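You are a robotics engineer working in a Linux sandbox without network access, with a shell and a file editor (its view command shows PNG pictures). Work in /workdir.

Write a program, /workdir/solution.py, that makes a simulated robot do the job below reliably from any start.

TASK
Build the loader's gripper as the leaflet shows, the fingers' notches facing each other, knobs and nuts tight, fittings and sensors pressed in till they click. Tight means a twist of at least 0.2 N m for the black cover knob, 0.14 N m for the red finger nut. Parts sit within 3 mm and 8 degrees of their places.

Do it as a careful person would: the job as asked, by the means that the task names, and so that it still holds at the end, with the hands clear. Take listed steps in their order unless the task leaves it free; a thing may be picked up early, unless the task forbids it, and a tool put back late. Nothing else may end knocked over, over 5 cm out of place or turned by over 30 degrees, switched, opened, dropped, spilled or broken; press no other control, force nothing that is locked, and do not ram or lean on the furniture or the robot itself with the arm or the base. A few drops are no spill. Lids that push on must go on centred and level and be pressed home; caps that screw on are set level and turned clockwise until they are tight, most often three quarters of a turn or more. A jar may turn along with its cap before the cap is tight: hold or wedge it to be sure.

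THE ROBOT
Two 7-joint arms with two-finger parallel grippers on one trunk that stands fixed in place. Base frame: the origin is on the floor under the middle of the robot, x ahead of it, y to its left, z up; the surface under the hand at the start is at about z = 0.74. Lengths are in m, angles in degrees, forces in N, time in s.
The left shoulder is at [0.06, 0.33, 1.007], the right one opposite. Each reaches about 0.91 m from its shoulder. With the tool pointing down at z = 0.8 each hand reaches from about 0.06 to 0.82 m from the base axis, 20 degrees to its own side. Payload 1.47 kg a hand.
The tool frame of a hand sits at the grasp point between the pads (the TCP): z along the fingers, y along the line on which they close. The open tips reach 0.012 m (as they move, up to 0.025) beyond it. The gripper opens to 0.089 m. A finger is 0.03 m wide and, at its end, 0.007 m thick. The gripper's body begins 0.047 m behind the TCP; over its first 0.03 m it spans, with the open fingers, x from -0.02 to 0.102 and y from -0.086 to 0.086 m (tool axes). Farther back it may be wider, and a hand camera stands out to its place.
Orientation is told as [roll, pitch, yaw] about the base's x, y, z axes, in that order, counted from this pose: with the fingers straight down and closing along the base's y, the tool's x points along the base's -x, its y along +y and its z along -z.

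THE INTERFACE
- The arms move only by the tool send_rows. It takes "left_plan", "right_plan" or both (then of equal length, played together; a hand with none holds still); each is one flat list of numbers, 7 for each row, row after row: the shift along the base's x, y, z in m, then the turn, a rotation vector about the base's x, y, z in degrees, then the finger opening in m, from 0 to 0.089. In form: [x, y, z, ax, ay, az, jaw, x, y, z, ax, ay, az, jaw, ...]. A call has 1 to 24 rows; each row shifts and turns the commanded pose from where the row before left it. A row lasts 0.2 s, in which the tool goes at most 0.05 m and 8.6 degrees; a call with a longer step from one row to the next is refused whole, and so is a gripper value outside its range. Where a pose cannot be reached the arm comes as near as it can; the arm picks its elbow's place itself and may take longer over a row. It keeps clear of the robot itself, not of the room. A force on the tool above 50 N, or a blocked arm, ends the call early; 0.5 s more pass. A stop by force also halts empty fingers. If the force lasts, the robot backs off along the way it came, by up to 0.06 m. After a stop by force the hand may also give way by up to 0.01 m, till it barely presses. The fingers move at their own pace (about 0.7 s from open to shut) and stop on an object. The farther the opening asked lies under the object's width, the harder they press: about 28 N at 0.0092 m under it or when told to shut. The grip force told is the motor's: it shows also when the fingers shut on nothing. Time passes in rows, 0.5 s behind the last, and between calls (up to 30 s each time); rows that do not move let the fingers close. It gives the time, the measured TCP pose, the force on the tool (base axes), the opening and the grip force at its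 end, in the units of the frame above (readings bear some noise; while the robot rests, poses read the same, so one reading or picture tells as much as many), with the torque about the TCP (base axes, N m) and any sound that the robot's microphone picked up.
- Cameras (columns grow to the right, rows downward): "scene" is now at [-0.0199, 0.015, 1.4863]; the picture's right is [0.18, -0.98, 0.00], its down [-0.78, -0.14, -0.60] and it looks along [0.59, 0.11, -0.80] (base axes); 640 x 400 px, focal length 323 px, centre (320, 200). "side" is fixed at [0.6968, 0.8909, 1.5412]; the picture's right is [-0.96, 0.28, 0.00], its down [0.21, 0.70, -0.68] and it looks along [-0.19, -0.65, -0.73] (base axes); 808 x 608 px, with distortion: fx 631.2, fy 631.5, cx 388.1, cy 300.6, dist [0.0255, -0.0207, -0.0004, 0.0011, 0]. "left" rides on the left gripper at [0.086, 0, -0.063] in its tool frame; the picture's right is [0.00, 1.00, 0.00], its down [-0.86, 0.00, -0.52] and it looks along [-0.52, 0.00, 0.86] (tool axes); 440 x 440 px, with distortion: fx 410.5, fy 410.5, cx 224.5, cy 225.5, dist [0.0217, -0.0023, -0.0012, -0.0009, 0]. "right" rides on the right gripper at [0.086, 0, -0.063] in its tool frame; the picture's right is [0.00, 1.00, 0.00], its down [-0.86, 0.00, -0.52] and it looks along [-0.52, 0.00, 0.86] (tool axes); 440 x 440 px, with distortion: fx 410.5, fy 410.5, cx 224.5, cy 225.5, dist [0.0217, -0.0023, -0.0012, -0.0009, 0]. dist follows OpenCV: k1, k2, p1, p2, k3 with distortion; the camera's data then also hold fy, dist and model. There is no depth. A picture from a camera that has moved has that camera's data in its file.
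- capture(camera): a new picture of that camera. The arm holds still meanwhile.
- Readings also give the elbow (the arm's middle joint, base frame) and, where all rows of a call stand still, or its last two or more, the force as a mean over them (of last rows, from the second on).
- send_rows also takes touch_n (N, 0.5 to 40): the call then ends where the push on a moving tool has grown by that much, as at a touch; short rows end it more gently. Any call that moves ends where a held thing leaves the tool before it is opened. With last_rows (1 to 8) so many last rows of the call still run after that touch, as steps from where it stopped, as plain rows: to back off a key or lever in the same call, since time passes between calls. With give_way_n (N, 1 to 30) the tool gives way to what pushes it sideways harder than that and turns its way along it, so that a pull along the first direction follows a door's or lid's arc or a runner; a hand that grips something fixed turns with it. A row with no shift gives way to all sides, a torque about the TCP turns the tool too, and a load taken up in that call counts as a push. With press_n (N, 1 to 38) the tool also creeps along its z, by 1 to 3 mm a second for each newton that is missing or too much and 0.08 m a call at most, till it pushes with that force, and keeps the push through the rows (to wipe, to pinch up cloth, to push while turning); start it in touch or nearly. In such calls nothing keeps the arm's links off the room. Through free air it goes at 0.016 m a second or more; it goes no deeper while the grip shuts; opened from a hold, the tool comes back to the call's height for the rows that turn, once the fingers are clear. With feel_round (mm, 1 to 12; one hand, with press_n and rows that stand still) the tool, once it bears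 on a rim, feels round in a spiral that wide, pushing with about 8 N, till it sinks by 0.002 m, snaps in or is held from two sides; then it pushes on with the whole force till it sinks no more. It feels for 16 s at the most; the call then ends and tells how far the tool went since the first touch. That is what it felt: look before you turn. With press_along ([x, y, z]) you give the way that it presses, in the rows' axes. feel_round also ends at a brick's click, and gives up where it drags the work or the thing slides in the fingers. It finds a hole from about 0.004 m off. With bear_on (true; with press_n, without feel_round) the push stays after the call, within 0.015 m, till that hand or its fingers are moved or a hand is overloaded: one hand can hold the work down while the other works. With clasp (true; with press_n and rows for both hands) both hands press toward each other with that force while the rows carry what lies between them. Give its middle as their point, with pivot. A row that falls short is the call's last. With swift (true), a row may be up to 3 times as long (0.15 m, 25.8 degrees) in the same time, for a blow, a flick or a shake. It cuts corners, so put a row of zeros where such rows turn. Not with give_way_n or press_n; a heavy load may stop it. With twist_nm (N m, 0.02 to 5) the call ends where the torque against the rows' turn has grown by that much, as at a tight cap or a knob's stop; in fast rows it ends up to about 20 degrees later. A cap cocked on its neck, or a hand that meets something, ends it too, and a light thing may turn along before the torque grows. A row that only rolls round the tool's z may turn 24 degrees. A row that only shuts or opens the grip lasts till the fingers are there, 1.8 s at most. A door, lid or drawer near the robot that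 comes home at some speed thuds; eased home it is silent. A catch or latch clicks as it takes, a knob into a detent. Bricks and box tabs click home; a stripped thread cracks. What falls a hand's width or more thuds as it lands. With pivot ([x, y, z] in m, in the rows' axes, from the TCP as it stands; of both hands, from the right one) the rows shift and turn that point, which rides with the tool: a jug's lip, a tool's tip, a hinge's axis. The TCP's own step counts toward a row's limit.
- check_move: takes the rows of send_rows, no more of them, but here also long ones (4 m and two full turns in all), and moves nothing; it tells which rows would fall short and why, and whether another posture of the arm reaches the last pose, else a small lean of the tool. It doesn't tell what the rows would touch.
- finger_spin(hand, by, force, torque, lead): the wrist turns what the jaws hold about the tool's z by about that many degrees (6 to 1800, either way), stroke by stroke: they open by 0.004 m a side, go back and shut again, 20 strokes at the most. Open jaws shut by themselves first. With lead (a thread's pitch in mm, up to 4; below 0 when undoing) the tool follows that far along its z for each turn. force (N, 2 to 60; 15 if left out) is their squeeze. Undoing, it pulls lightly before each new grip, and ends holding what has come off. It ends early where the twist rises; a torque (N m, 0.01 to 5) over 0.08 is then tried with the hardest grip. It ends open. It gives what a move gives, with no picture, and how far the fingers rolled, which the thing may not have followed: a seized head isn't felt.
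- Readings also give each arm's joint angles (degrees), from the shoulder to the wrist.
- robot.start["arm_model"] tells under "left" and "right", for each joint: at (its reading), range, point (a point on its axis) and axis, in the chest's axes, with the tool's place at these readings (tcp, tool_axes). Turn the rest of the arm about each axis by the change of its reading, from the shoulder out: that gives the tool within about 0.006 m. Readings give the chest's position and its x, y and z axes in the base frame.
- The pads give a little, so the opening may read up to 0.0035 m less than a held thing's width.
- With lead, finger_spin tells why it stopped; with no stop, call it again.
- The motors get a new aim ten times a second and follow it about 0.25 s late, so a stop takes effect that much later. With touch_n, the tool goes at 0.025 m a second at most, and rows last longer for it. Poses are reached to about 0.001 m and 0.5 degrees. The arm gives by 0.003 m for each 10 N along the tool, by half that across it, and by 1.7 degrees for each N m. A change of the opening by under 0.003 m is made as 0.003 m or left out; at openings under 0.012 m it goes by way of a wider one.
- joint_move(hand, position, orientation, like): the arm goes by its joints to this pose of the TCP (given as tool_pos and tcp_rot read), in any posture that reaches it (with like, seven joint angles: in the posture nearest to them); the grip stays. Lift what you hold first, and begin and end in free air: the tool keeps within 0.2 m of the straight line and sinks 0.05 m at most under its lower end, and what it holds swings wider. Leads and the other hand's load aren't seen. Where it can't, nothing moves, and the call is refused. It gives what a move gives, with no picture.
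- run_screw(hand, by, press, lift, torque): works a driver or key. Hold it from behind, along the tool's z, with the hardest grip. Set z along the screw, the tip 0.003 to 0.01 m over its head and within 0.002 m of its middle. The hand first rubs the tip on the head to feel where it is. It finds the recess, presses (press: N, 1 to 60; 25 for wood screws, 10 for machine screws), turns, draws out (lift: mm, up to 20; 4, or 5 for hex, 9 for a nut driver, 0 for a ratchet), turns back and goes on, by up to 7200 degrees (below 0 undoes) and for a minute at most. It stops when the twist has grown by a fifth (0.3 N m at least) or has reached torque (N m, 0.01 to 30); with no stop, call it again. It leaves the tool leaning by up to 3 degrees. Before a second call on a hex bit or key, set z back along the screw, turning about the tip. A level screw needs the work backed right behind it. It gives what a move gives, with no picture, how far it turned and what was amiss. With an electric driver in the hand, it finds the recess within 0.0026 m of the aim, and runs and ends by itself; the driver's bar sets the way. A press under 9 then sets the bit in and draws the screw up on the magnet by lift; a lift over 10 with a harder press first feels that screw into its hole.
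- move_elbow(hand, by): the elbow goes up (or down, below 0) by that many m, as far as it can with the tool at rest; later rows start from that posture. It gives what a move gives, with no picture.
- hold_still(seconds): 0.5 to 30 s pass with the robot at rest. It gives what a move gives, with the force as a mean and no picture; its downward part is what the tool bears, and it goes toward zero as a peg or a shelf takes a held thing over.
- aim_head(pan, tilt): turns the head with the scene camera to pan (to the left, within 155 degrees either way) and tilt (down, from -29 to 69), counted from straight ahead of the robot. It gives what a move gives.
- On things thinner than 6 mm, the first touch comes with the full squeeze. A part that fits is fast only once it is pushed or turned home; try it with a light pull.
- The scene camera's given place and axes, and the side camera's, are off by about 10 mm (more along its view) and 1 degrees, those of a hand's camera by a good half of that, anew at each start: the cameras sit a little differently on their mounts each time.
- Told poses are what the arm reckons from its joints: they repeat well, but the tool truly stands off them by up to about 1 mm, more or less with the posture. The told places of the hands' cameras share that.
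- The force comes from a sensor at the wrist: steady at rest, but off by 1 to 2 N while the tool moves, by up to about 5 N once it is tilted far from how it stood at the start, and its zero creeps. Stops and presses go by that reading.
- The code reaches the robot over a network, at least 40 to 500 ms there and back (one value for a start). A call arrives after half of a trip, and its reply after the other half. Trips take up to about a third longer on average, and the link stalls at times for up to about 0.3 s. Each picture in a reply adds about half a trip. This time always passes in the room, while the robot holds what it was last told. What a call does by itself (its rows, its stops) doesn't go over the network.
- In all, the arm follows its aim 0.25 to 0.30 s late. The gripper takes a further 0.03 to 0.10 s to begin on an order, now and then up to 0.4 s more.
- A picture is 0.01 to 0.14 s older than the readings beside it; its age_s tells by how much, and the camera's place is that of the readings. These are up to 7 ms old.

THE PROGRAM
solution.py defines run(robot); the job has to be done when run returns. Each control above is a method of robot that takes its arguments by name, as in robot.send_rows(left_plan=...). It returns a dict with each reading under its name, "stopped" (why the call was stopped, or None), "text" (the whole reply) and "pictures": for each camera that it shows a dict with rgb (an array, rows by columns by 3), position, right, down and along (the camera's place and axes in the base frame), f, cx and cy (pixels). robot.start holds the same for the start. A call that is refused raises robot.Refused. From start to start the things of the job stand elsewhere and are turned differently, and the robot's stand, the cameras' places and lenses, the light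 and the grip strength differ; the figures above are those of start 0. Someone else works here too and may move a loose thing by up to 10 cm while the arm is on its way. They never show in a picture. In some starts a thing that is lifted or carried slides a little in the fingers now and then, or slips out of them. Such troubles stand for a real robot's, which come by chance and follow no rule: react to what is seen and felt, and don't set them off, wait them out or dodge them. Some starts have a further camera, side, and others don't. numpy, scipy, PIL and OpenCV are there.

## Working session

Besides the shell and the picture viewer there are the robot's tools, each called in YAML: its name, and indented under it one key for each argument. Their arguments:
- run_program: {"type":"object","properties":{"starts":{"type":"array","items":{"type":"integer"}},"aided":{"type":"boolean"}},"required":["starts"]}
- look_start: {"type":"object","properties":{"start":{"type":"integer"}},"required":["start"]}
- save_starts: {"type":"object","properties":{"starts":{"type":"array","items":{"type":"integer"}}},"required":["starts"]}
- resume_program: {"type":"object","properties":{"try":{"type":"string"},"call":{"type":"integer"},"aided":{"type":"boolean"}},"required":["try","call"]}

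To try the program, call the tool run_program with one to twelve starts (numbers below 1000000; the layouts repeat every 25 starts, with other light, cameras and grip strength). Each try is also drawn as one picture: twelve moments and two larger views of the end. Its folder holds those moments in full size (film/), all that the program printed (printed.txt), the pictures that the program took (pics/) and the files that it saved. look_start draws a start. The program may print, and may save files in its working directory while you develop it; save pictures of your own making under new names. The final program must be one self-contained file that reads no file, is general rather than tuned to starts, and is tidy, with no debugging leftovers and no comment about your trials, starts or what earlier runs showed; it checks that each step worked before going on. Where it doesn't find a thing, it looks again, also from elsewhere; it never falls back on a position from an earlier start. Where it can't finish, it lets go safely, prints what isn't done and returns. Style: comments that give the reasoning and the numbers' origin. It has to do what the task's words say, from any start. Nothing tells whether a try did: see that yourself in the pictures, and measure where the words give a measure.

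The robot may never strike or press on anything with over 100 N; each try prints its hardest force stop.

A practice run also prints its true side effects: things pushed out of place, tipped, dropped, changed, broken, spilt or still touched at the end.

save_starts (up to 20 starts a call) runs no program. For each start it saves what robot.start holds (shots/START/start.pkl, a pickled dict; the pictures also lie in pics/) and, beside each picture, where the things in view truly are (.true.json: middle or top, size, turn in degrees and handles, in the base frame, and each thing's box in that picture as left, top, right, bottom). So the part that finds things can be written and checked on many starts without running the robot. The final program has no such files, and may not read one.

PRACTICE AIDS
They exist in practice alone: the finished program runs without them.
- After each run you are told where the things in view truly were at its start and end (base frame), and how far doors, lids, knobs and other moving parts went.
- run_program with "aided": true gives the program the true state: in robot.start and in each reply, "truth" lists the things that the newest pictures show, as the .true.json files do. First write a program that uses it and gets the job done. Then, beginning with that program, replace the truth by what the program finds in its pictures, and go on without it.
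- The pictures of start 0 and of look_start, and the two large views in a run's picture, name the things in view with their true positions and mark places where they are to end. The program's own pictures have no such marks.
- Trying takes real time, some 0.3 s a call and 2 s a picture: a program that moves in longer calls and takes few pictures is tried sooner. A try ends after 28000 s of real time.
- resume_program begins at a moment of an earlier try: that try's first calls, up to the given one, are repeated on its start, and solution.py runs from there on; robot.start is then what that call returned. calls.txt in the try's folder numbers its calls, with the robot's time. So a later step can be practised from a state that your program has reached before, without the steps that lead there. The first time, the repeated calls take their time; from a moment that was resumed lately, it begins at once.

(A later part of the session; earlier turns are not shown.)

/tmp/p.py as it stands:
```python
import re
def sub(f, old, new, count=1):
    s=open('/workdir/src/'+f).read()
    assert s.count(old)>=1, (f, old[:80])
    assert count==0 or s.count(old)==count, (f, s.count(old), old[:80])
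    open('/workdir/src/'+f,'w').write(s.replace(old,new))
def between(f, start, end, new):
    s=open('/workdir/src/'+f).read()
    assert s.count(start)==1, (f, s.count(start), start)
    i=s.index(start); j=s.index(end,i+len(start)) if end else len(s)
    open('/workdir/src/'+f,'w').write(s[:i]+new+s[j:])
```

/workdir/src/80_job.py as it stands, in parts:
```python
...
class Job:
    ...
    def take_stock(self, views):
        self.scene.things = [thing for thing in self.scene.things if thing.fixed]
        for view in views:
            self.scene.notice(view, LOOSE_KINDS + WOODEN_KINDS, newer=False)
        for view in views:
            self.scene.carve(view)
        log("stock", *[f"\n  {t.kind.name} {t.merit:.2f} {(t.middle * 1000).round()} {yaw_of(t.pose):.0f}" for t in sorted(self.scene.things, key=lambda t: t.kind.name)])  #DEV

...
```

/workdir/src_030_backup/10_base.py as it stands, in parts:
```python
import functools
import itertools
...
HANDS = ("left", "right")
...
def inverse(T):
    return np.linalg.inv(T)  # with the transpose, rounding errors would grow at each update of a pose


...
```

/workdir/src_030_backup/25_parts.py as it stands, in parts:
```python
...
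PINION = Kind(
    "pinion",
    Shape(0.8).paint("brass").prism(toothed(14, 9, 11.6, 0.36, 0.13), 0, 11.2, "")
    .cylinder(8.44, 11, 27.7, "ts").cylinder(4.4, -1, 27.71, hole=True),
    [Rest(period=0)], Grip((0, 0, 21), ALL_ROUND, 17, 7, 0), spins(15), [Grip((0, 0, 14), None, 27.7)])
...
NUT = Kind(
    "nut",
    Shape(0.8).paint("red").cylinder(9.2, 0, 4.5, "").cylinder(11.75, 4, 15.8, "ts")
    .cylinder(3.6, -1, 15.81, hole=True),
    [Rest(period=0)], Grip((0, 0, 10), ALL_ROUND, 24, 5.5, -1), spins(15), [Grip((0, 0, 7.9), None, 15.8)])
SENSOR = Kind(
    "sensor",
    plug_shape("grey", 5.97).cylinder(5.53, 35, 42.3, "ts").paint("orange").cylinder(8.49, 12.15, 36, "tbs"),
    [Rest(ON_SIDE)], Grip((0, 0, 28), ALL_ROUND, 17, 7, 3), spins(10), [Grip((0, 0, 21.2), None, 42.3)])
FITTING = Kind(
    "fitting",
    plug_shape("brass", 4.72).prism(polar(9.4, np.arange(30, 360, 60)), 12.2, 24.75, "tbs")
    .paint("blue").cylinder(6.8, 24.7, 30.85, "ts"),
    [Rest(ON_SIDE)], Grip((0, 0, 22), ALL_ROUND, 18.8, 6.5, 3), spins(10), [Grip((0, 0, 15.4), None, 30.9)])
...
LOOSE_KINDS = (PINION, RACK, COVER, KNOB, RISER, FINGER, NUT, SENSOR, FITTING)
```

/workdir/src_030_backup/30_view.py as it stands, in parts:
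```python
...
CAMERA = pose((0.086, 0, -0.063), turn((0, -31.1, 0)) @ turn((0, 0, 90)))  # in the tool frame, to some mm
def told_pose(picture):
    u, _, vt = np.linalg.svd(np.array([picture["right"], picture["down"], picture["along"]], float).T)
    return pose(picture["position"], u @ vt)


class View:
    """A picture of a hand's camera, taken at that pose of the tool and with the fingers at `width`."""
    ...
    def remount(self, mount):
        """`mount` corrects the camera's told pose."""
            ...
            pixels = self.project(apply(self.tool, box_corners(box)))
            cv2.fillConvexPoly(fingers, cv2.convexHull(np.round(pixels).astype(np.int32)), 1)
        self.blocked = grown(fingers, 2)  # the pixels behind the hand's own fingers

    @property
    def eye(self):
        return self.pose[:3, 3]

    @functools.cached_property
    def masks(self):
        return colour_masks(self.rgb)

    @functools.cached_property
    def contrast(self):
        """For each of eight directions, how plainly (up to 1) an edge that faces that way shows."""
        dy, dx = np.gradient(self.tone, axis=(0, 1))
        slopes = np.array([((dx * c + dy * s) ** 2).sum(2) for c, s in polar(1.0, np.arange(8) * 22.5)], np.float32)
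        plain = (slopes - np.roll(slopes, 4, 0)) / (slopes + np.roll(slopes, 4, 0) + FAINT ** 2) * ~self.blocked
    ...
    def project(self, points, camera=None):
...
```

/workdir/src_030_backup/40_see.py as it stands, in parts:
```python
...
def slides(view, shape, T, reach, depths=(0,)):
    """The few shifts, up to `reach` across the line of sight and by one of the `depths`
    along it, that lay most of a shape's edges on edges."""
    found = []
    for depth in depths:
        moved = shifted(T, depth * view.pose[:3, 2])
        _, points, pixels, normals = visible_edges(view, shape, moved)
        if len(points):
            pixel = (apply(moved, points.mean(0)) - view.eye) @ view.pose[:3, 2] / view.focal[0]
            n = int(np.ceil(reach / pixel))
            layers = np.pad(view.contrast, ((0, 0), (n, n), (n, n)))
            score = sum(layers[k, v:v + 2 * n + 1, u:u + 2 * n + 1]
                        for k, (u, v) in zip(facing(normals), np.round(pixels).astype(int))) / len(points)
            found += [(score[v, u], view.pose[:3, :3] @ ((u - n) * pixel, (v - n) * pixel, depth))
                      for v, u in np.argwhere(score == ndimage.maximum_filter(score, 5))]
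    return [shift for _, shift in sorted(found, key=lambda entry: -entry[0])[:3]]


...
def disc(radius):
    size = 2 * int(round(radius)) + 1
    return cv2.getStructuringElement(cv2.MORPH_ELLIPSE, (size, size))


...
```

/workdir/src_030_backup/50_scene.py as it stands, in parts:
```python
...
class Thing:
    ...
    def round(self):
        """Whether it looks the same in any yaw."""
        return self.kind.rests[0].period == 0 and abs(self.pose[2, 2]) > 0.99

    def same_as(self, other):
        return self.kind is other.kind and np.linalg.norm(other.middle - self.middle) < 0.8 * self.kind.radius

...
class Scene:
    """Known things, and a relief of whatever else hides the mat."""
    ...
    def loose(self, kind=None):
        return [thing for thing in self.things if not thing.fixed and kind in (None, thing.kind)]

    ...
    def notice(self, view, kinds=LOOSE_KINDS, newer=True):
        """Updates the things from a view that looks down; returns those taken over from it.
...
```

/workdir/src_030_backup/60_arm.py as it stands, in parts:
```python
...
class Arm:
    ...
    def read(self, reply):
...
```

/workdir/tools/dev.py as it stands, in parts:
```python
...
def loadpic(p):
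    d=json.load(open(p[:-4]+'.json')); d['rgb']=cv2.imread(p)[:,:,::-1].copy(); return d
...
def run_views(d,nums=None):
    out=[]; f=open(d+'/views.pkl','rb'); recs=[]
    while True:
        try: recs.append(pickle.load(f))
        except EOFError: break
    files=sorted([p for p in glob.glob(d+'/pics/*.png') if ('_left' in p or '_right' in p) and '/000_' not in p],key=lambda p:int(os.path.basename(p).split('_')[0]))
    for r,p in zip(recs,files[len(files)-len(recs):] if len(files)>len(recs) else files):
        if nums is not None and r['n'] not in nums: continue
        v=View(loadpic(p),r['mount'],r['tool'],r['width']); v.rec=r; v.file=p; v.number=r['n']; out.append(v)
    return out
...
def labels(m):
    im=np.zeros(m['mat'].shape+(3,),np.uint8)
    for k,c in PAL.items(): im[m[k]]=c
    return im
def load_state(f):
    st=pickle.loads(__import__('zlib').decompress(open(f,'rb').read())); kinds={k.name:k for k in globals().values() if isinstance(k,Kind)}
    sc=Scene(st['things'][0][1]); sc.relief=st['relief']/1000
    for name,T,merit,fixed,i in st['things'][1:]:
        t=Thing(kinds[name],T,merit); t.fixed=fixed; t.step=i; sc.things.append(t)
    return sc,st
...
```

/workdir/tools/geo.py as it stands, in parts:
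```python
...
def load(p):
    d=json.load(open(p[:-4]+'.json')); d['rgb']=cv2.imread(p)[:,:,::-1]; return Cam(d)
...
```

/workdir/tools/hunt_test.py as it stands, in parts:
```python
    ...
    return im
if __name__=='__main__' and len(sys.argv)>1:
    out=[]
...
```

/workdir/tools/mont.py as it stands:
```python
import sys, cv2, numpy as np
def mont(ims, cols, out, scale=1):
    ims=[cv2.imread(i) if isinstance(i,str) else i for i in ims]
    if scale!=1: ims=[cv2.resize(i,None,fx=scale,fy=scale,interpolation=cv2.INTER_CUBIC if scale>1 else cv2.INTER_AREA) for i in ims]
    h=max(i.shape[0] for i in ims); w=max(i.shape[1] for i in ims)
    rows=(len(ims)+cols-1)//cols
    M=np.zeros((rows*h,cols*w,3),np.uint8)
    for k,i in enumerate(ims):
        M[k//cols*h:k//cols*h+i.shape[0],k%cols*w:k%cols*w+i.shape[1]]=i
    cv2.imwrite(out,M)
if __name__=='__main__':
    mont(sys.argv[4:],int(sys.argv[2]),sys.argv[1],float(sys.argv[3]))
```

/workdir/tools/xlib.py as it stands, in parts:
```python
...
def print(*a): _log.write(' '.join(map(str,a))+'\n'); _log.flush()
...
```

```bash
cd /workdir && sed -n 108,207p src/40_see.py; sed -n 140,294p src/50_scene.py
```

```text
def disc(radius):
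    size = 2 * int(round(radius)) + 1
    return cv2.getStructuringElement(cv2.MORPH_ELLIPSE, (size, size))


def grown(mask, radius):
    return cv2.dilate(mask.astype(np.uint8), disc(radius)) > 0


def silhouette(view, kind, T, margin):
    """The pixels that a thing covers, and `margin` pixels around."""
    mask = np.zeros(view.blocked.shape, np.uint8)
    pixels = np.round(view.project(apply(T, kind.skin))).astype(int)
    inside = ((pixels >= 0) & (pixels < mask.shape[::-1])).all(1)
    mask[pixels[inside, 1], pixels[inside, 0]] = 1
    gap = kind.grain * view.focal[0] / np.linalg.norm(apply(T, kind.middle) - view.eye)
    return grown(mask, margin + 0.7 * gap)


class Finder:
    """Slides drawings of a kind, in each rest and yaw, over the patches of its colour."""

    MARGIN = 60  # pixels of unseen space around the picture, so that things on its border can match

    def __init__(self, view, kind, level, ignored):
        self.view, self.kind, self.level = view, kind, level
        masks = view.masks
        metres_per_pixel = (view.eye[2] - level) / view.focal[0]
        self.scale = min(1.0, metres_per_pixel / (1.5 * kind.grain))
        self.pixel = metres_per_pixel / self.scale
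        seen = ~view.blocked & ~ignored
        self.own = [COLOURS[c] for c in np.unique(kind.colours)]
        self.inner = {name: self.shrunk(seen * (2.0 * masks[name] - 1)) for name in self.own}
        # Around a thing lies mat. Its own colour there speaks most against it.
        self.outer = self.shrunk(seen * (0.7 * ~masks["mat"] + 0.6 * masks[kind.main_colour] - 0.4)) + 0.4
        self.patches = self.shrunk(seen & masks[kind.main_colour]) > 0.5

    def shrunk(self, image):
        small = cv2.resize(image.astype(np.float32), None, fx=self.scale, fy=self.scale, interpolation=cv2.INTER_AREA)
        return np.pad(small, self.MARGIN)

    def to_small(self, pixels):
        return (pixels + 0.5) * self.scale - 0.5 + self.MARGIN

    def to_level(self, small, z):
        return self.view.on_level((np.array(small) - self.MARGIN + 0.5) / self.scale - 0.5, z)[0]

    def score_map(self, T, colours, window):
        """Scores (1 at best) for shifts of the drawing that keep its middle inside the window."""
        points = apply(T, self.kind.skin)
        order = np.argsort(points[:, 2])
        pixels = np.round(self.to_small(self.view.project(points[order]))).astype(int)
        blur = 2 if self.scale > 0.75 else 1  # colours bleed by a pixel or two
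        rim = int(np.ceil(3 * MM / self.pixel)) + blur
        corner = pixels.min(0) - rim
        drawing = np.zeros((pixels.max(0) + rim + 1 - corner)[::-1], np.uint8)
        drawing[pixels[:, 1] - corner[1], pixels[:, 0] - corner[0]] = colours[order]
        halo = grown(drawing, rim) & ~grown(drawing, blur)
        middle = self.to_small(self.view.project(apply(T, self.kind.middle))) - corner
        left, top = np.maximum(window[0] - middle, 0).astype(int)
        right, bottom = (window[1] - middle + drawing.shape[::-1] + 1).astype(int)
        if min(np.array(self.outer[top:bottom, left:right].shape) - drawing.shape) < 0:
            return np.zeros((1, 1)), middle

        def overlap(image, mask):
            return cv2.matchTemplate(image[top:bottom, left:right], mask.astype(np.float32), cv2.TM_CCORR)

        score = sum(overlap(self.inner[name], drawing == COLOURS.index(name)) for name in self.own)
        score = score / (drawing > COLOURS.index("any")).sum() - overlap(self.outer, halo) / halo.sum()
        return score, middle + (left, top)

    def best_in(self, window, rest):
        kind = self.kind
        spot = self.to_level(window.mean(0), self.level)
        # Bare metal mirrors the mat, except on faces that look up.
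        colours = kind.colours.copy()
        covered = kind.shape.contains(kind.skin + rest.axes[2] * kind.grain)
        colours[covered & (colours == COLOURS.index("light"))] = COLOURS.index("any")
        step = min(15.0, np.degrees(5.5 * MM / kind.radius))
        best = (-1.0, None)
        for yaw in np.linspace(0, rest.period, max(1, int(rest.period / step)), endpoint=False):
            T = kind.lying(rest, *spot[:2], self.level, yaw)
            scores, origin = self.score_map(T, colours, window)
            if scores.max() > best[0]:
                peak = origin + np.unravel_index(scores.argmax(), scores.shape)[::-1]
                found = self.to_level(peak, apply(T, kind.middle)[2])
                best = (float(scores.max()), kind.lying(rest, *found[:2], self.level, yaw))
        return best

    def candidates(self):
        """(score, rest, pose) for each patch of the right colour and size."""
        _, _, stats, _ = cv2.connectedComponentsWithStats(grown(self.patches, 1).astype(np.uint8))
        least = 0.35 * (self.kind.radius / self.pixel) ** 2
        for x, y, width, height, area in stats[1:]:
            if area > least and max(width, height) > 0.5 * self.kind.radius / self.pixel:
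                for rest in self.kind.rests:
                    score, T = self.best_in(np.array([(x, y), (x + width, y + height)]), rest)
                    if T is not None:
                        yield score, rest, T
        relief = cv2.medianBlur(relief, 3)  # scratches and grain are no obstacles
        ahead, aside = np.moveaxis(self.ground.reshape(*relief.shape, 2) - self.body.pose[:2, 3], -1, 0)
        # Tall things stand in a row behind the body. What hides the mat elsewhere is a part
        # (55 mm at the most), or lies past the table's edge.
        relief[ahead < 0.11] = relief[ahead < 0.11].clip(0, 0.055)
        # The leaflet, straight behind the body, leans back by 0.14 m over its height of 0.28 m.
        foot = np.maximum.accumulate(np.where(relief == 0, ahead, -1), 0)
        slope = ndimage.maximum_filter1d(2.2 * (ahead - foot), 13, 1)
        behind = (ahead >= 0.11) & (np.abs(aside) < 0.35)
        relief[behind] = np.minimum(relief, slope)[behind]
        heights = np.kron(relief, np.ones((COARSE, COARSE), np.float32)) + np.float32(self.level)
        for thing in self.things:
            if thing is not without:
                points = apply(thing.pose, thing.kind.skin)
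                np.maximum.at(heights, cells_of(points), points[:, 2].astype(np.float32))
        # Someone may shift a loose part unseen, so travel stays over the tallest of them everywhere.
        tops = [apply(thing.pose, thing.kind.skin)[:, 2].max() for thing in self.loose()]
        floor = min(max(tops, default=self.level), self.level + 0.055)
        # A part that has not been found yet may lie on top of the assembly, which is 0.1 m high.
        return Heights(heights, self.level + 0.13 if self.lost and self.lost not in self.things else floor)

    def carve(self, view):
        """The space between the camera and the mat, or a known thing, is free of anything else."""
        clear = view.masks["mat"].copy()
        for thing in self.things:
            clear |= silhouette(view, thing.kind, thing.pose, 5)
        for height in RELIEF_LEVELS[RELIEF_LEVELS < view.eye[2] - self.level - 0.1]:
            cells = np.flatnonzero(self.relief > height)
            pixels = view.project(np.c_[self.ground[cells], np.full(len(cells), self.level + height)])
            shown = view.shows(pixels)
            u, v = np.round(pixels[shown]).astype(int).T
            self.relief[cells[shown][clear[v, u]]] = height

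    def backdrop(self, view, known=False):
        """The pixels of the leaflet and the floor. No part is over 60 mm wide, so that is
        whatever holds an 80 mm disc and is neither mat nor known."""
        radius = 0.04 * view.focal[0] / (view.eye[2] - self.level)
        core = cv2.distanceTransform((~(view.masks["mat"] | known)).astype(np.uint8), cv2.DIST_L2, 5) > radius
        return ndimage.distance_transform_edt(~core) < radius if core.any() else core

    def detect(self, view, kinds):
        """The things of these kinds that lie on the mat in this view."""
        ignored = self.backdrop(view)
        for thing in self.things:
            if thing.fixed or thing.kind not in kinds:
                ignored |= silhouette(view, thing.kind, thing.pose, 2)
        found = []
        while kinds:  # another pass finds things that touch one of their own colour
            seen = []
            for kind in kinds:
                for score, rest, T in Finder(view, kind, self.level, ignored).candidates():
                    if score > 0.3:
                        slack = (5, 5, 0, 0, 0, 10 * (rest.period > 0))
                        T = fit(view, kind.shape, T, pose(apply(T, kind.middle)), slack, 3 * MM, self.solids())
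                        seen.append(Thing(kind, T, score * support_of(view, kind.shape, T, self.solids())[0]))
                        log("      seen", kind.name, seen[-1].middle * 1000, yaw_of(T), score, seen[-1].merit)  #DEV
            kinds = set()
            for thing in sorted(seen, key=lambda thing: -thing.merit):
                own = silhouette(view, thing.kind, thing.pose, 0)
                if thing.merit > 0.2 and (own & ignored).sum() < 0.4 * own.sum():
                    found.append(thing)
                    kinds.add(thing.kind)
                    ignored |= grown(own, 3)
        return found

    def refit(self, view, thing):
        """The support and pose of a loose thing that is known to within a few millimetres."""
        shape, others = thing.shape, self.solids([thing])
        T = fit(view, shape, thing.pose, pose(thing.middle), (3, 3, 0, 0, 0, 0 if thing.round else 4), 3 * MM, others)
        return support_of(view, shape, T, others)[0], T

    def notice(self, view, kinds=LOOSE_KINDS, newer=True):
        """Updates the things from a view that looks down; returns those taken over from it.

        A thing seen whole in a `newer` view replaces its old record; else the clearer sight wins.
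        """
        found = self.detect(view, kinds)
        outlines = [(thing, silhouette(view, thing.kind, thing.pose, 2)) for thing in found]
        for thing in self.loose() if newer else ():
            if thing.whole_in(view) and not any(thing.same_as(other) for other in found):
                support, T = self.refit(view, thing)  # glare may bleach a part, but its edges stay
                if support > 0.6:
                    found.append(Thing(thing.kind, T, thing.merit))
                    continue
            own = silhouette(view, thing.kind, thing.pose, 0) & ~view.blocked
            taken = np.any([view.masks["mat"]] + [mask for other, mask in outlines if not thing.same_as(other)], 0)
            if own.sum() > 100 and taken[own].mean() > 0.75:
                self.things.remove(thing)  # the mat or something else shows there now
        for thing in found:
            twins = [other for other in self.loose() if thing.same_as(other)]
            if newer and thing.whole_in(view) or all(thing.merit > other.merit for other in twins):
                self.things = [other for other in self.things if other not in twins] + [thing]
        return [thing for thing in found if thing in self.things]

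    def reckoning_error(self, view, spot, held=()):
        """Where the view shows the body, against where it is known to be: the arm's error around a spot."""
        others = self.solids([self.body]) + list(held)
        seen = fit(view, BODY.shape, self.body.pose, pose(spot), (1, 1, 0.7, 0.15, 0.15, 0.2), 2.5 * MM, others)
        error = seen @ inverse(self.body.pose)  #DEV
        log("    error", (apply(error, spot) - spot) * 1000, turn_vector(error[:3, :3]), support_of(view, BODY.shape, seen, others))  #DEV
        log_fit(view, BODY, seen)  #DEV
        return seen @ inverse(self.body.pose)

    def strays(self, view, kind):
        """Spots where the view shows enough of a kind's colour that no known thing accounts for."""
        stray = view.masks[kind.main_colour] & ~view.blocked
        for thing in self.things:
            stray &= ~silhouette(view, thing.kind, thing.pose, 4)
        _, _, stats, centres = cv2.connectedComponentsWithStats(stray.astype(np.uint8))
        areas = stats[1:, cv2.CC_STAT_AREA] * ((view.eye[2] - self.level) / view.focal[0] / kind.radius) ** 2
        return [view.on_level(centre, self.level + 0.01)[0] for centre in centres[1:][(areas > 0.3) & (areas < 3)]]


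def body_sighting(view, T):
    """The support and pose of the body near T, in a view whose camera may be 30 mm off in any direction."""
    middle = pose(apply(T, BODY.middle))
    starts = [(*shift / MM, 0, 0, 0) for shift in slides(view, BODY.shape, T, 0.035, np.arange(-30, 31, 5) * MM)]
    return best_fit(view, BODY.shape, T, middle, (10, 10, 10, 2, 2, 2), 4 * MM, starts)


def find_body(view):
    """The support and pose of the likeliest body in a view that looks down; the camera may be uncalibrated."""
    best = (0.0, None)
    for score, _, T in Finder(view, BODY, TABLE, np.zeros_like(view.blocked)).candidates():
        if score > 0.3:
            # Its outline is the same either way round; its edges tell the two apart.
            frame = pose(apply(T, BODY.middle))
            support, T = max((body_sighting(view, nudged(frame, (0, 0, 0, 0, 0, yaw)) @ inverse(frame) @ T)
                              for yaw in (0, 180)), key=lambda entry: entry[0])
            log("      body", T[:3, 3] * 1000, yaw_of(T), score, support)  #DEV
            best = max(best, (support * score ** 0.5, T), key=lambda entry: entry[0])
    return best


def calibrate(sightings, body):
    """The body's pose and each camera's mount that best explain the sightings.

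    A sighting is (hand, told camera pose, pose of the body in the camera's frame).
    """
    corners = box_corners(BODY.shape.bounds())

    def unpack(x):
        return nudged(body, (*x[:3], 0, 0, x[3])), {hand: nudged(np.eye(4), x[4 + 6 * i:10 + 6 * i])
                                                  for i, hand in enumerate(HANDS)}

    def misfit(x):
        T, mounts = unpack(x)
        errors = [(apply(told @ mounts[hand] @ seen, corners) - apply(T, corners)).ravel() / MM
                  for hand, told, seen in sightings]
        # Height is the weakest direction, so it leans on the table's given level.
        return np.concatenate(errors + [[5 * (T[2, 3] - TABLE) / MM], 0.02 * x[4:]])

    x = optimize.least_squares(misfit, np.zeros(16), loss="soft_l1").x
    log("calibration", x, "rms", misfit(x)[:-13].reshape(-1, 24).std(1))  #DEV
    return unpack(x)
```

```bash
cd /workdir && sed -n 60,108p src/40_see.py; python3 - <<'E'
exec(open('/workdir/tools/dev.py').read())
fs=sorted([p for p in glob.glob('runs/033_start151/pics/*.png') if 'left' in p or 'right' in p],key=lambda p:int(os.path.basename(p).split('_')[0]))
near=[]
for p in fs:
    d=loadpic(p); v=View(d,np.eye(4),told_pose(d)@inverse(CAMERA),0.089)
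    px=v.project(np.array([[.705,.227,.757]]))[0]
    if (np.abs(px-220)<150).all(): near.append((p,v))
print([os.path.basename(p) for p,v in near])
ims=[np.vstack([v.rgb[:,:,::-1],labels(v.masks)]) for p,v in [near[0],near[1],near[-1]]]
cv2.imwrite('v/a.png',np.hstack(ims))
E
```

```text
            found += [(score[v, u], view.pose[:3, :3] @ ((u - n) * pixel, (v - n) * pixel, depth))
                      for v, u in np.argwhere(score == ndimage.maximum_filter(score, 5))]
    return [shift for _, shift in sorted(found, key=lambda entry: -entry[0])[:3]]


def best_fit(view, shape, T, frame, slack, reach, starts, others=()):
    """Fits from several first guesses (nudges of `frame`); gives the best support and its pose."""
    fits = []
    for six in starts:
        moved = nudged(frame, six)
        found = fit(view, shape, moved @ inverse(frame) @ T, moved, slack, reach, others)
        fits.append((support_of(view, shape, found, others)[0], found))
    best = max(support for support, _ in fits)
    return next(entry for entry in fits if entry[0] > best - 0.02)  # among equals, the earlier guess


# --------------------------------------------------------------------------
# Finding things by colour and outline
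# --------------------------------------------------------------------------

def colour_masks(rgb):
    """Sorts pixels by colour. Logarithms, taken relative to the green mat, cancel the
    brightness and colour cast of the camera. The limits lie halfway between the kit's colours:
    by hue (degrees), depth (distance from grey) and shade (against the mat)."""
    red, green, blue = np.moveaxis(np.log(cv2.GaussianBlur(rgb.astype(np.float32), (0, 0), 0.7) + 6), -1, 0)
    u, v = red - green, blue - green
    mat = (u + v < -0.2) & (np.abs(u - v) < 0.4) & (green > 3.6)
    if mat.sum() < 500:
        raise Trouble("the mat is out of sight")
    for _ in range(2):
        u0, v0 = np.median(u[mat]), np.median(v[mat])
        mat = np.hypot(u - u0, v - v0) < 0.13
    shade = green - np.median(green[mat])
    u, v = u - u0 - 0.23, v - v0 - 0.17  # grey lies this far from the mat's green
    depth, hue = np.hypot(u, v), np.degrees(np.arctan2(v, u))
    grey = (depth < 0.17) & ~mat
    return {
        "mat": mat,
        "grey": grey | (depth < 0.3) & (hue > 45) & ~mat,  # the body's slate is a little blue
        "light": grey & (shade > 0),
        "dark": grey & (shade < -0.1) | (shade < -1.1) & (depth < 0.35),
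        "red": (depth > 0.35) & (hue > -28) & (hue < 20),
        "orange": (depth > 0.4) & (hue > -67) & (hue <= -28),
        "brass": ((depth > 0.35) | (depth > 0.12) & (shade > 0.3)) & (hue > -105) & (hue <= -67),  # glare pales it
        "blue": (depth > 0.35) & (hue > 105),
        "wood": (depth > 0.17) & (depth < 0.7) & (hue > -85) & (hue < -30),
    }


['000_left.png', '009_left.png', '182_left.png', '184_left.png', '245_left.png', '307_left.png', '371_left.png', '373_left.png', '430_left.png', '494_left.png', '555_left.png', '557_left.png', '614_left.png']
```

View /workdir/v/a.png

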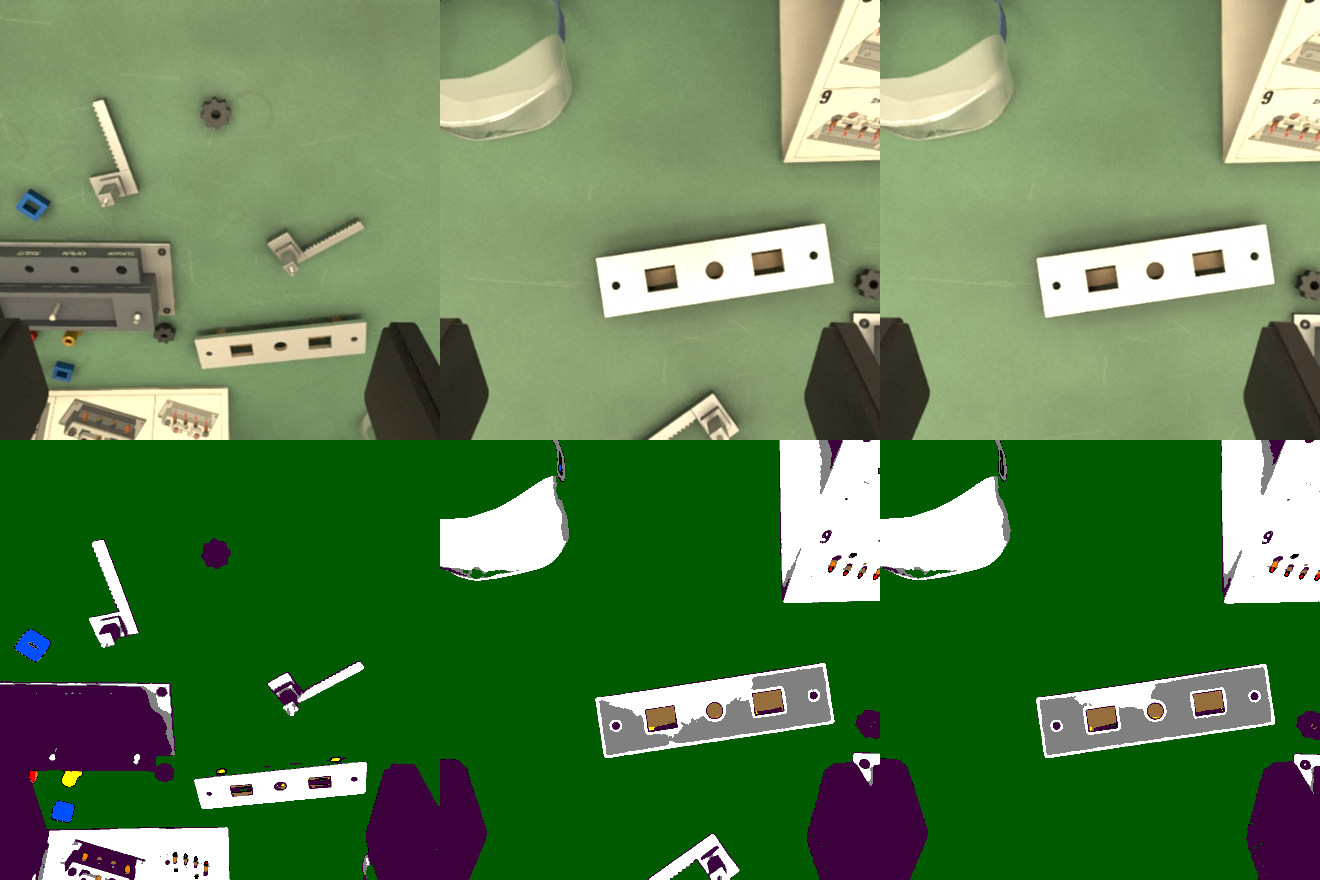

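```bash
cd /workdir && cat > /tmp/stats.py <<'E'
exec(open('/workdir/tools/dev.py').read())
rows={}
for d in sorted(glob.glob('runs/*_start*'))+sorted(glob.glob('shots/*')):
    s=int(d.split('start')[-1].split('/')[-1])
    for hand in HANDS:
        fs=sorted(glob.glob(d+f'/pics/*_{hand}.png'),key=lambda p:int(os.path.basename(p).split('_')[0]))[1:7]
        if len(fs)<6 or (s,hand) in rows: continue
        out=[]
        for p in fs:
            rgb=cv2.imread(p)[:,:,::-1]
            red, green, blue = np.moveaxis(np.log(cv2.GaussianBlur(rgb.astype(np.float32), (0, 0), 0.7) + 6), -1, 0)
            u, v = red - green, blue - green
            mat = (u + v < -0.2) & (np.abs(u - v) < 0.4) & (green > 3.6)
            if mat.sum()<500: continue
            for _ in range(2):
                u0, v0 = np.median(u[mat]), np.median(v[mat]); mat = np.hypot(u - u0, v - v0) < 0.13
            out.append((u0,v0,np.exp(np.median(green[mat]))-6,(rgb.min(2)>240).mean()*100, (rgb.max(2)>=254).mean()*100))
        if out: out=np.array(out); rows[s,hand]=np.r_[np.median(out[:,:3],0),out[:,3:].max(0),out[:,0].std(),out[:,2].std()]
pickle.dump(rows,open('/tmp/stats.pkl','wb'))
A=np.array(list(rows.values())); K=list(rows)
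print(len(A)); print('u0 v0 level clip3 clip1 su slevel'); print(np.percentile(A,[0,2,10,50,90,98,100],axis=0))
print('u+v',np.percentile(A[:,0]+A[:,1],[0,2,10,50,90,98,100]),'u-v',np.percentile(A[:,0]-A[:,1],[0,2,10,50,90,98,100]))
print(rows[151,'left'],rows[151,'right'])
for name,val in (('u-v',A[:,0]-A[:,1]),('v-u',A[:,1]-A[:,0]),('u+v',A[:,0]+A[:,1]),('level',A[:,2]),('dark',-A[:,2]),('clip',A[:,3])):
    print(name,[(K[i],round(float(val[i]),2)) for i in np.argsort(-val)[:5]])
E
timeout 500 python3 /tmp/stats.py; du -sh runs; df -h /workdir | tail -1
```

```text
212
u0 v0 level clip3 clip1 su slevel
[[ -0.357  -0.338  79.358   0.      0.      0.      0.   ]
 [ -0.268  -0.279  91.242   0.      0.      0.003   2.711]
 [ -0.24   -0.252  98.532   0.      0.      0.003   3.962]
 [ -0.205  -0.203 111.805   0.167   0.094   0.004   6.433]
 [ -0.166  -0.167 128.63    3.086   2.933   0.006   9.156]
 [ -0.135  -0.133 137.651   5.93    7.003   0.008  11.084]
 [ -0.071  -0.103 169.595  27.102  25.906   0.011  14.739]]
u+v [-0.493 -0.465 -0.443 -0.414 -0.373 -0.351 -0.339] u-v [-0.251 -0.119 -0.064 -0.003  0.078  0.134  0.232]
[ -0.156  -0.338 164.089   4.944  20.534   0.004   9.965] [ -0.197  -0.23  114.875   0.012   0.039   0.005   3.683]
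u-v [((140, 'right'), 0.23), ((151, 'left'), 0.18), ((5, 'right'), 0.17), ((141, 'right'), 0.14), ((13, 'left'), 0.14)]
v-u [((0, 'left'), 0.25), ((108, 'left'), 0.15), ((95, 'right'), 0.14), ((0, 'right'), 0.13), ((105, 'left'), 0.12)]
u+v [((18, 'left'), -0.34), ((70, 'left'), -0.35), ((75, 'left'), -0.35), ((6, 'left'), -0.35), ((48, 'right'), -0.35)]
level [((100, 'left'), 169.59), ((151, 'left'), 164.09), ((37, 'left'), 138.42), ((20, 'left'), 138.19), ((127, 'left'), 137.74)]
dark [((110, 'right'), -79.36), ((13, 'left'), -89.25), ((95, 'left'), -90.71), ((136, 'left'), -90.87), ((26, 'right'), -91.17)]
clip [((100, 'left'), 27.1), ((129, 'left'), 7.57), ((37, 'left'), 6.22), ((127, 'left'), 6.01), ((98, 'left'), 5.93)]
4.5G	runs
/dev/vda        252G  6.2G   75G   8% /
```

```bash
cd /workdir && cat > tools/cast_test.py <<'E'
exec(open('/workdir/tools/dev.py').read())
log=lambda *a: None
stats=pickle.load(open('/tmp/stats.pkl','rb'))
CONDS=dict(warmbright=(-0.075,-0.335,185),coolbright=(-0.355,-0.08,185),warmdark=(-0.075,-0.335,68),cooldark=(-0.355,-0.08,68),greenbright=(-0.27,-0.27,185),pinkbright=(-0.15,-0.15,185))
def recast(v,s,cond):
    u0,v0,lev=stats[s,v.rec['hand']][:3]; u,w,l=cond
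    gain=l/lev*np.exp([u-u0,0,w-v0])
    v.rgb=np.clip(v.rgb*gain,0,255).astype(np.uint8); v.tone=cv2.GaussianBlur(np.sqrt(v.rgb.astype(np.float32)*255),(0,0),0.6)
    vars(v).pop('masks',None); vars(v).pop('contrast',None); return v
def survey_views(d,st):
    f=open(d+'/views.pkl','rb'); nums=[pickle.load(f)['n'] for _ in range(12)]
    views=run_views(d,nums)
    for v in views: v.remount(st['arms'][HANDS.index(v.rec['hand'])]['mount'])
    return views
if __name__=='__main__':
  for d in sys.argv[2:]:
    s=int(d.split('start')[-1]); ref,st=load_state(d+'/state0.z')
    for name in sys.argv[1].split(','):
        t=time.time(); views=survey_views(d,st)
        if name!='plain': views=[recast(v,s,CONDS[name]) for v in views]
        job=Job.__new__(Job); job.scene=sc=Scene(ref.body.pose)
        try: job.take_stock(views)
        except Trouble as e: print(s,name,e); continue
        miss=[f"{a.kind.name}" for a in ref.loose() if a.merit>0.25 and not any(a.same_as(b) for b in sc.loose())]
        extra=[f"{b.kind.name} {b.merit:.2f}" for b in sc.loose() if not any(a.same_as(b) for a in ref.loose())]
        weak=[f"{b.kind.name} {b.merit:.2f}" for b in sc.loose() if b.merit<0.3 and any(a.same_as(b) for a in ref.loose())]
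        print(s,name,'miss',miss,'extra',extra,'weak',weak,f'{time.time()-t:.0f}s',flush=True)
E
python3 - <<'E'
exec(open('tools/p.py').read())
sub('40_see.py','''    grey = (depth < 0.17) & ~mat
''','''    grey = (depth < 0.17) & ~mat | (rgb.min(2) > 225)  # where glare clips the picture, the cast is lost
''')
E
C=warmbright,coolbright,warmdark,cooldark,greenbright,pinkbright
(OMP_NUM_THREADS=1 timeout 550 python3 tools/cast_test.py $C runs/030_start12{3,4,5,6} > /tmp/c1.txt 2>&1 &) ; OMP_NUM_THREADS=1 timeout 550 python3 tools/cast_test.py $C runs/030_start1{28,30,31,32} > /tmp/c2.txt 2>&1; sleep 15; cat /tmp/c1.txt /tmp/c2.txt
```

```text
123 warmbright miss ['sensor', 'sensor'] extra [] weak [] 9s
123 coolbright miss [] extra [] weak [] 9s
123 warmdark miss [] extra [] weak [] 9s
123 cooldark miss [] extra [] weak [] 9s
123 greenbright miss [] extra [] weak [] 9s
123 pinkbright miss ['sensor'] extra [] weak ['sensor 0.29'] 9s
124 warmbright miss ['sensor', 'sensor'] extra [] weak [] 9s
124 coolbright miss [] extra [] weak [] 9s
124 warmdark miss [] extra [] weak [] 8s
124 cooldark miss [] extra [] weak [] 9s
124 greenbright miss ['sensor', 'sensor'] extra [] weak [] 9s
124 pinkbright miss ['sensor', 'sensor'] extra [] weak [] 9s
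125 warmbright miss ['sensor', 'wooden holder', 'sensor'] extra [] weak [] 8s
125 coolbright miss ['sensor'] extra [] weak [] 8s
125 warmdark miss [] extra [] weak [] 8s
125 cooldark miss [] extra [] weak [] 8s
125 greenbright miss ['sensor', 'sensor'] extra [] weak [] 8s
125 pinkbright miss ['sensor', 'sensor'] extra [] weak [] 8s
126 warmbright miss ['sensor', 'sensor'] extra [] weak [] 9s
126 coolbright miss ['sensor'] extra [] weak [] 10s
126 warmdark miss [] extra [] weak [] 10s
126 cooldark miss [] extra [] weak [] 10s
126 greenbright miss ['sensor', 'sensor'] extra [] weak [] 9s
126 pinkbright miss ['sensor', 'sensor'] extra [] weak [] 9s
128 warmbright miss ['sensor', 'sensor'] extra [] weak [] 10s
128 coolbright miss [] extra [] weak [] 10s
128 warmdark miss [] extra [] weak [] 10s
128 cooldark miss [] extra [] weak [] 10s
128 greenbright miss [] extra [] weak ['sensor 0.27'] 10s
128 pinkbright miss ['sensor', 'sensor'] extra [] weak [] 9s
130 warmbright miss ['sensor', 'sensor'] extra ['notched finger 0.21'] weak ['fitting 0.24'] 9s
130 coolbright miss [] extra ['notched finger 0.21'] weak [] 9s
130 warmdark miss [] extra [] weak [] 8s
130 cooldark miss [] extra [] weak [] 8s
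130 greenbright miss [] extra ['notched finger 0.21'] weak ['sensor 0.27'] 9s
130 pinkbright miss ['sensor'] extra ['notched finger 0.21'] weak [] 9s
131 warmbright miss ['sensor', 'sensor'] extra [] weak [] 9s
131 coolbright miss ['sensor'] extra [] weak [] 9s
131 warmdark miss [] extra [] weak [] 9s
131 cooldark miss [] extra [] weak [] 9s
131 greenbright miss ['sensor'] extra [] weak [] 9s
131 pinkbright miss ['sensor', 'sensor'] extra [] weak [] 9s
132 warmbright miss ['sensor', 'sensor'] extra [] weak ['fitting 0.25', 'wooden holder 0.24'] 9s
132 coolbright miss [] extra [] weak [] 9s
132 warmdark miss [] extra [] weak [] 10s
132 cooldark miss [] extra [] weak [] 9s
132 greenbright miss [] extra [] weak [] 9s
132 pinkbright miss ['sensor', 'sensor'] extra [] weak [] 9s
```

```bash
cd /workdir && python3 - <<'E'
import sys; sys.argv=['x']; __name__='m'
exec(open('tools/cast_test.py').read())
ims=[]
def crop(v,p):
    px=v.project(np.array([p]))[0]
    if not (np.abs(px-220)<190).all(): return None
    c=lambda im: cv2.resize(cv2.getRectSubPix(np.ascontiguousarray(im),(64,64),(float(px[0]),float(px[1]))),None,fx=2.5,fy=2.5,interpolation=cv2.INTER_NEAREST)
    print(v.rgb[int(px[1]),int(px[0])],end=' ')
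    return np.vstack([c(v.rgb[:,:,::-1]),c(labels(v.masks))])
rows=[]
for d,s,cond in (('runs/025_start100',100,None),('runs/030_start124',124,'warmbright'),('runs/030_start124',124,'greenbright')):
    ref,st=load_state(d+'/state0.z'); views=survey_views(d,st); row=[]
    if cond: views=[recast(v,s,CONDS[cond]) for v in views]
    else: views=[v for v in views if v.rec['hand']=='left']
    for k in (SENSOR,FITTING,NUT,PINION):
        cs=[c for t in ref.loose(k) for v in views if (c:=crop(v,t.middle)) is not None]
        row+=(cs+[np.zeros((320,160,3),np.uint8)]*3)[:3 if k is SENSOR else 2 if k is not PINION else 1]; print(k.name)
    rows.append(np.hstack(row))
cv2.imwrite('v/a.png',np.vstack(rows))
E
```

```text
[252 163  63] [255 219 119] sensor
[254 251 136] [252 255 115] fitting
[248  88  74] nut
[73 54 21] [255 255 157] pinion
[255 212  74] [52 48 35] [255 131  35] [255 229  98] [255 182  55] [255 220  97] [255 221 105] sensor
[255 255 102] [255 255 101] [255 255 223] [255 206  69] [255 182  71] fitting
[73  9  1] [183  17   6] [140  23   8] [92 65 51] nut
[76 47 23] [255 255 156] [255 255 182] pinion
[255 212  79] [43 48 37] [234 131  37] [255 229 105] [255 182  59] [255 220 103] [255 221 112] sensor
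[255 255 109] [255 255 108] [255 255 238] [243 206  73] [227 182  76] fitting
[60  9  1] [151  17   7] [115  23   9] [76 65 54] nut
[63 47 25] [255 255 166] [255 255 194] pinion
```

View /workdir/v/a.png

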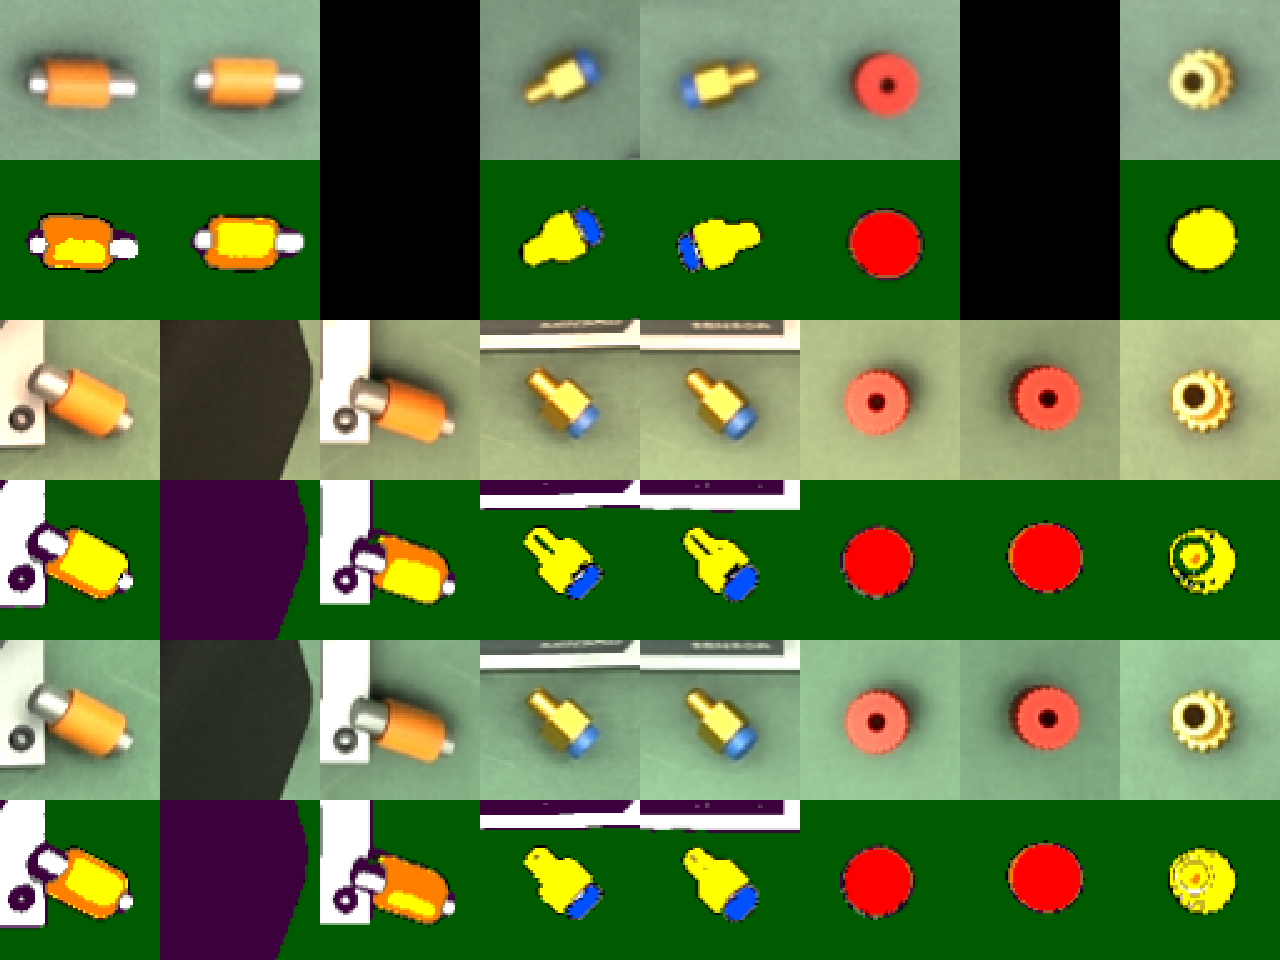

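```bash
cd /workdir && python3 - <<'E'
exec(open('tools/p.py').read())
between('40_see.py','    shade = green - np.median(green[mat])','def disc(','''    shade = green - np.median(green[mat])
    u, v = u - u0 - 0.23, v - v0 - 0.17  # grey lies this far from the mat's green
    depth, hue = np.hypot(u, v), np.degrees(np.arctan2(v, u))
    # Glare clips the channels at 255: grey then loses the camera's cast, and orange turns as yellow as brass.
    glare, bleached = rgb[..., 0] > 245, rgb.min(2) > 225
    yellowed = glare & (v < -0.15) & ~bleached
    mat &= ~glare
    grey = (depth < 0.17) & ~mat | bleached
    return {
        "mat": mat,
        "grey": grey | (depth < 0.3) & (hue > 45) & ~mat,  # the body's slate is a little blue
        "light": grey & (shade > 0),
        "dark": grey & (shade < -0.1) | (shade < -1.1) & (depth < 0.35),
        "red": (depth > 0.35) & (hue > -28) & (hue < 20),
        "orange": (depth > 0.4) & (hue > -67) & (hue <= -28) | yellowed,
        "brass": ((depth > 0.35) | (depth > 0.12) & (shade > 0.3)) & (hue > -105) & (hue <= -67) | yellowed,
        "blue": (depth > 0.35) & (hue > 105),
        "wood": (depth > 0.17) & (depth < 0.7) & (hue > -85) & (hue < -30) | yellowed,
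    }


''')
sub('30_view.py','''    @functools.cached_property
    def contrast(self):''','''    def colour_blind(self):
        """The same view, in which whatever is not mat passes for any colour."""
        twin, mat = copy.copy(self), self.masks["mat"]
        twin.masks = {name: mat if name == "mat" else ~mat for name in self.masks}
        return twin

    @functools.cached_property
    def contrast(self):''')
E
grep -n "^import" src/*.py; sed -i 's/^import functools$/import copy\nimport functools/' src/10_base.py; grep -n "masks" src/55_hunt.py src/70_plan.py
cat > tools/blind_test.py <<'E'
import sys; _a=sys.argv[1:]; __name__='m'
exec(open('/workdir/tools/cast_test.py').read())
for d in _a:
    ref,st=load_state(d+'/state0.z'); views=survey_views(d,st); out=[]; t=time.time()
    for k in LOOSE_KINDS:
        sc=Scene(ref.body.pose); sc.things+=[x for x in ref.loose() if x.kind is not k]
        for v in views: sc.notice(v.colour_blind(),(k,),newer=False)
        good=[round(b.merit,2) for b in sc.loose(k) if any(a.same_as(b) for a in ref.loose(k))]
        bad=[round(b.merit,2) for b in sc.loose(k) if not any(a.same_as(b) for a in ref.loose(k))]
        out.append(f"{k.name[-6:]} {' '.join(map(str,good))}"+(f" BAD {' '.join(map(str,bad))}" if bad else ''))
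    print(d[-3:],' | '.join(out),f'{time.time()-t:.0f}s',flush=True)
E
C=plain,warmbright,coolbright,greenbright,pinkbright
(OMP_NUM_THREADS=1 timeout 550 python3 tools/cast_test.py $C runs/030_start1{23,24,25,26,28,30,31,32} runs/025_start100 > /tmp/c1.txt 2>&1 &) ; OMP_NUM_THREADS=1 timeout 540 python3 tools/blind_test.py runs/030_start1{23,24,25,26,28,30,31,32} > /tmp/c2.txt 2>&1; while pgrep -f cast_test.py >/dev/null; do sleep 3; done; wc -l /tmp/c1.txt; grep -v "miss \[\] extra \[\] weak \[\]" /tmp/c1.txt; cat /tmp/c2.txt
```

```text
src/05_dev.py:1:import numpy as np, pickle, time, os  #DEV
src/10_base.py:1:import functools
src/10_base.py:2:import itertools
src/10_base.py:4:import cv2
src/10_base.py:5:import numpy as np
src/55_hunt.py:53:        self.view, self.kind, masks = view, kind, view.masks
src/55_hunt.py:74:            own = masks["grey" if name == "light" else name]  # metal is light only where it faces up
src/55_hunt.py:76:            self.colours[index] = np.where(own, ~grown(expected, 2), np.where(masks["mat"], -1.0, -0.6))
45 /tmp/c1.txt
130 warmbright miss [] extra ['notched finger 0.21'] weak [] 11s
130 coolbright miss [] extra ['notched finger 0.21'] weak [] 11s
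130 greenbright miss [] extra ['notched finger 0.21'] weak [] 11s
130 pinkbright miss [] extra ['notched finger 0.21'] weak [] 11s
100 plain miss [] extra ['sensor 0.45'] weak [] 9s
100 warmbright miss [] extra ['sensor 0.45'] weak [] 10s
100 greenbright miss [] extra ['sensor 0.46'] weak [] 10s
100 pinkbright miss [] extra ['sensor 0.46'] weak [] 10s
123 pinion 0.88 | rack 0.83 0.82 | cover 0.66 | knob 0.52 0.55 | riser 0.76 0.77 | finger 0.84 0.78 | nut 0.87 0.86 | sensor 0.57 0.57 | itting 0.78 0.8 14s
124 pinion 0.92 | rack 0.75 0.81 | cover 0.56 | knob 0.49 0.58 | riser 0.88 0.88 | finger 0.81 0.86 | nut 0.92 0.93 BAD 0.23 | sensor 0.48 0.61 BAD 0.25 0.28 | itting 0.81 0.85 BAD 0.22 0.24 0.24 17s
125 pinion 0.91 | rack 0.83 0.75 | cover 0.66 | knob 0.56 0.58 | riser 0.91 0.82 | finger 0.85 0.78 | nut 0.93 0.9 | sensor 0.65 0.63 | itting 0.81 0.83 13s
126 pinion 0.88 BAD 0.26 | rack 0.75 0.8 | cover 0.61 | knob 0.57 0.55 | riser 0.87 0.86 | finger 0.84 0.73 | nut 0.9 0.9 BAD 0.23 | sensor 0.63 0.63 | itting 0.8 0.75 BAD 0.2 0.21 16s
128 pinion 0.89 BAD 0.21 | rack 0.8 0.86 | cover 0.64 | knob 0.43 0.46 | riser 0.9 0.83 | finger 0.82 0.81 | nut 0.92 0.93 BAD 0.23 0.22 | sensor 0.62 0.65 | itting 0.86 0.8 BAD 0.2 0.22 15s
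130 pinion 0.87 BAD 0.23 | rack 0.73 0.78 | cover 0.64 | knob 0.57 0.49 | riser 0.87 0.76 | finger 0.79 0.71 | nut 0.79 0.8 BAD 0.21 0.22 | sensor 0.54 0.53 | itting 0.72 0.71 11s
131 pinion 0.89 | rack 0.78 0.8 | cover 0.59 | knob 0.56 0.56 | riser 0.89 0.85 | finger 0.84 0.82 | nut 0.91 0.89 | sensor 0.61 0.64 BAD 0.21 | itting 0.75 0.75 BAD 0.22 14s
132 pinion 0.86 | rack 0.77 0.83 | cover 0.61 | knob 0.46 0.45 | riser 0.8 0.9 | finger 0.84 0.78 | nut 0.92 0.92 BAD 0.21 | sensor 0.64 0.68 | itting 0.81 0.83 12s
```

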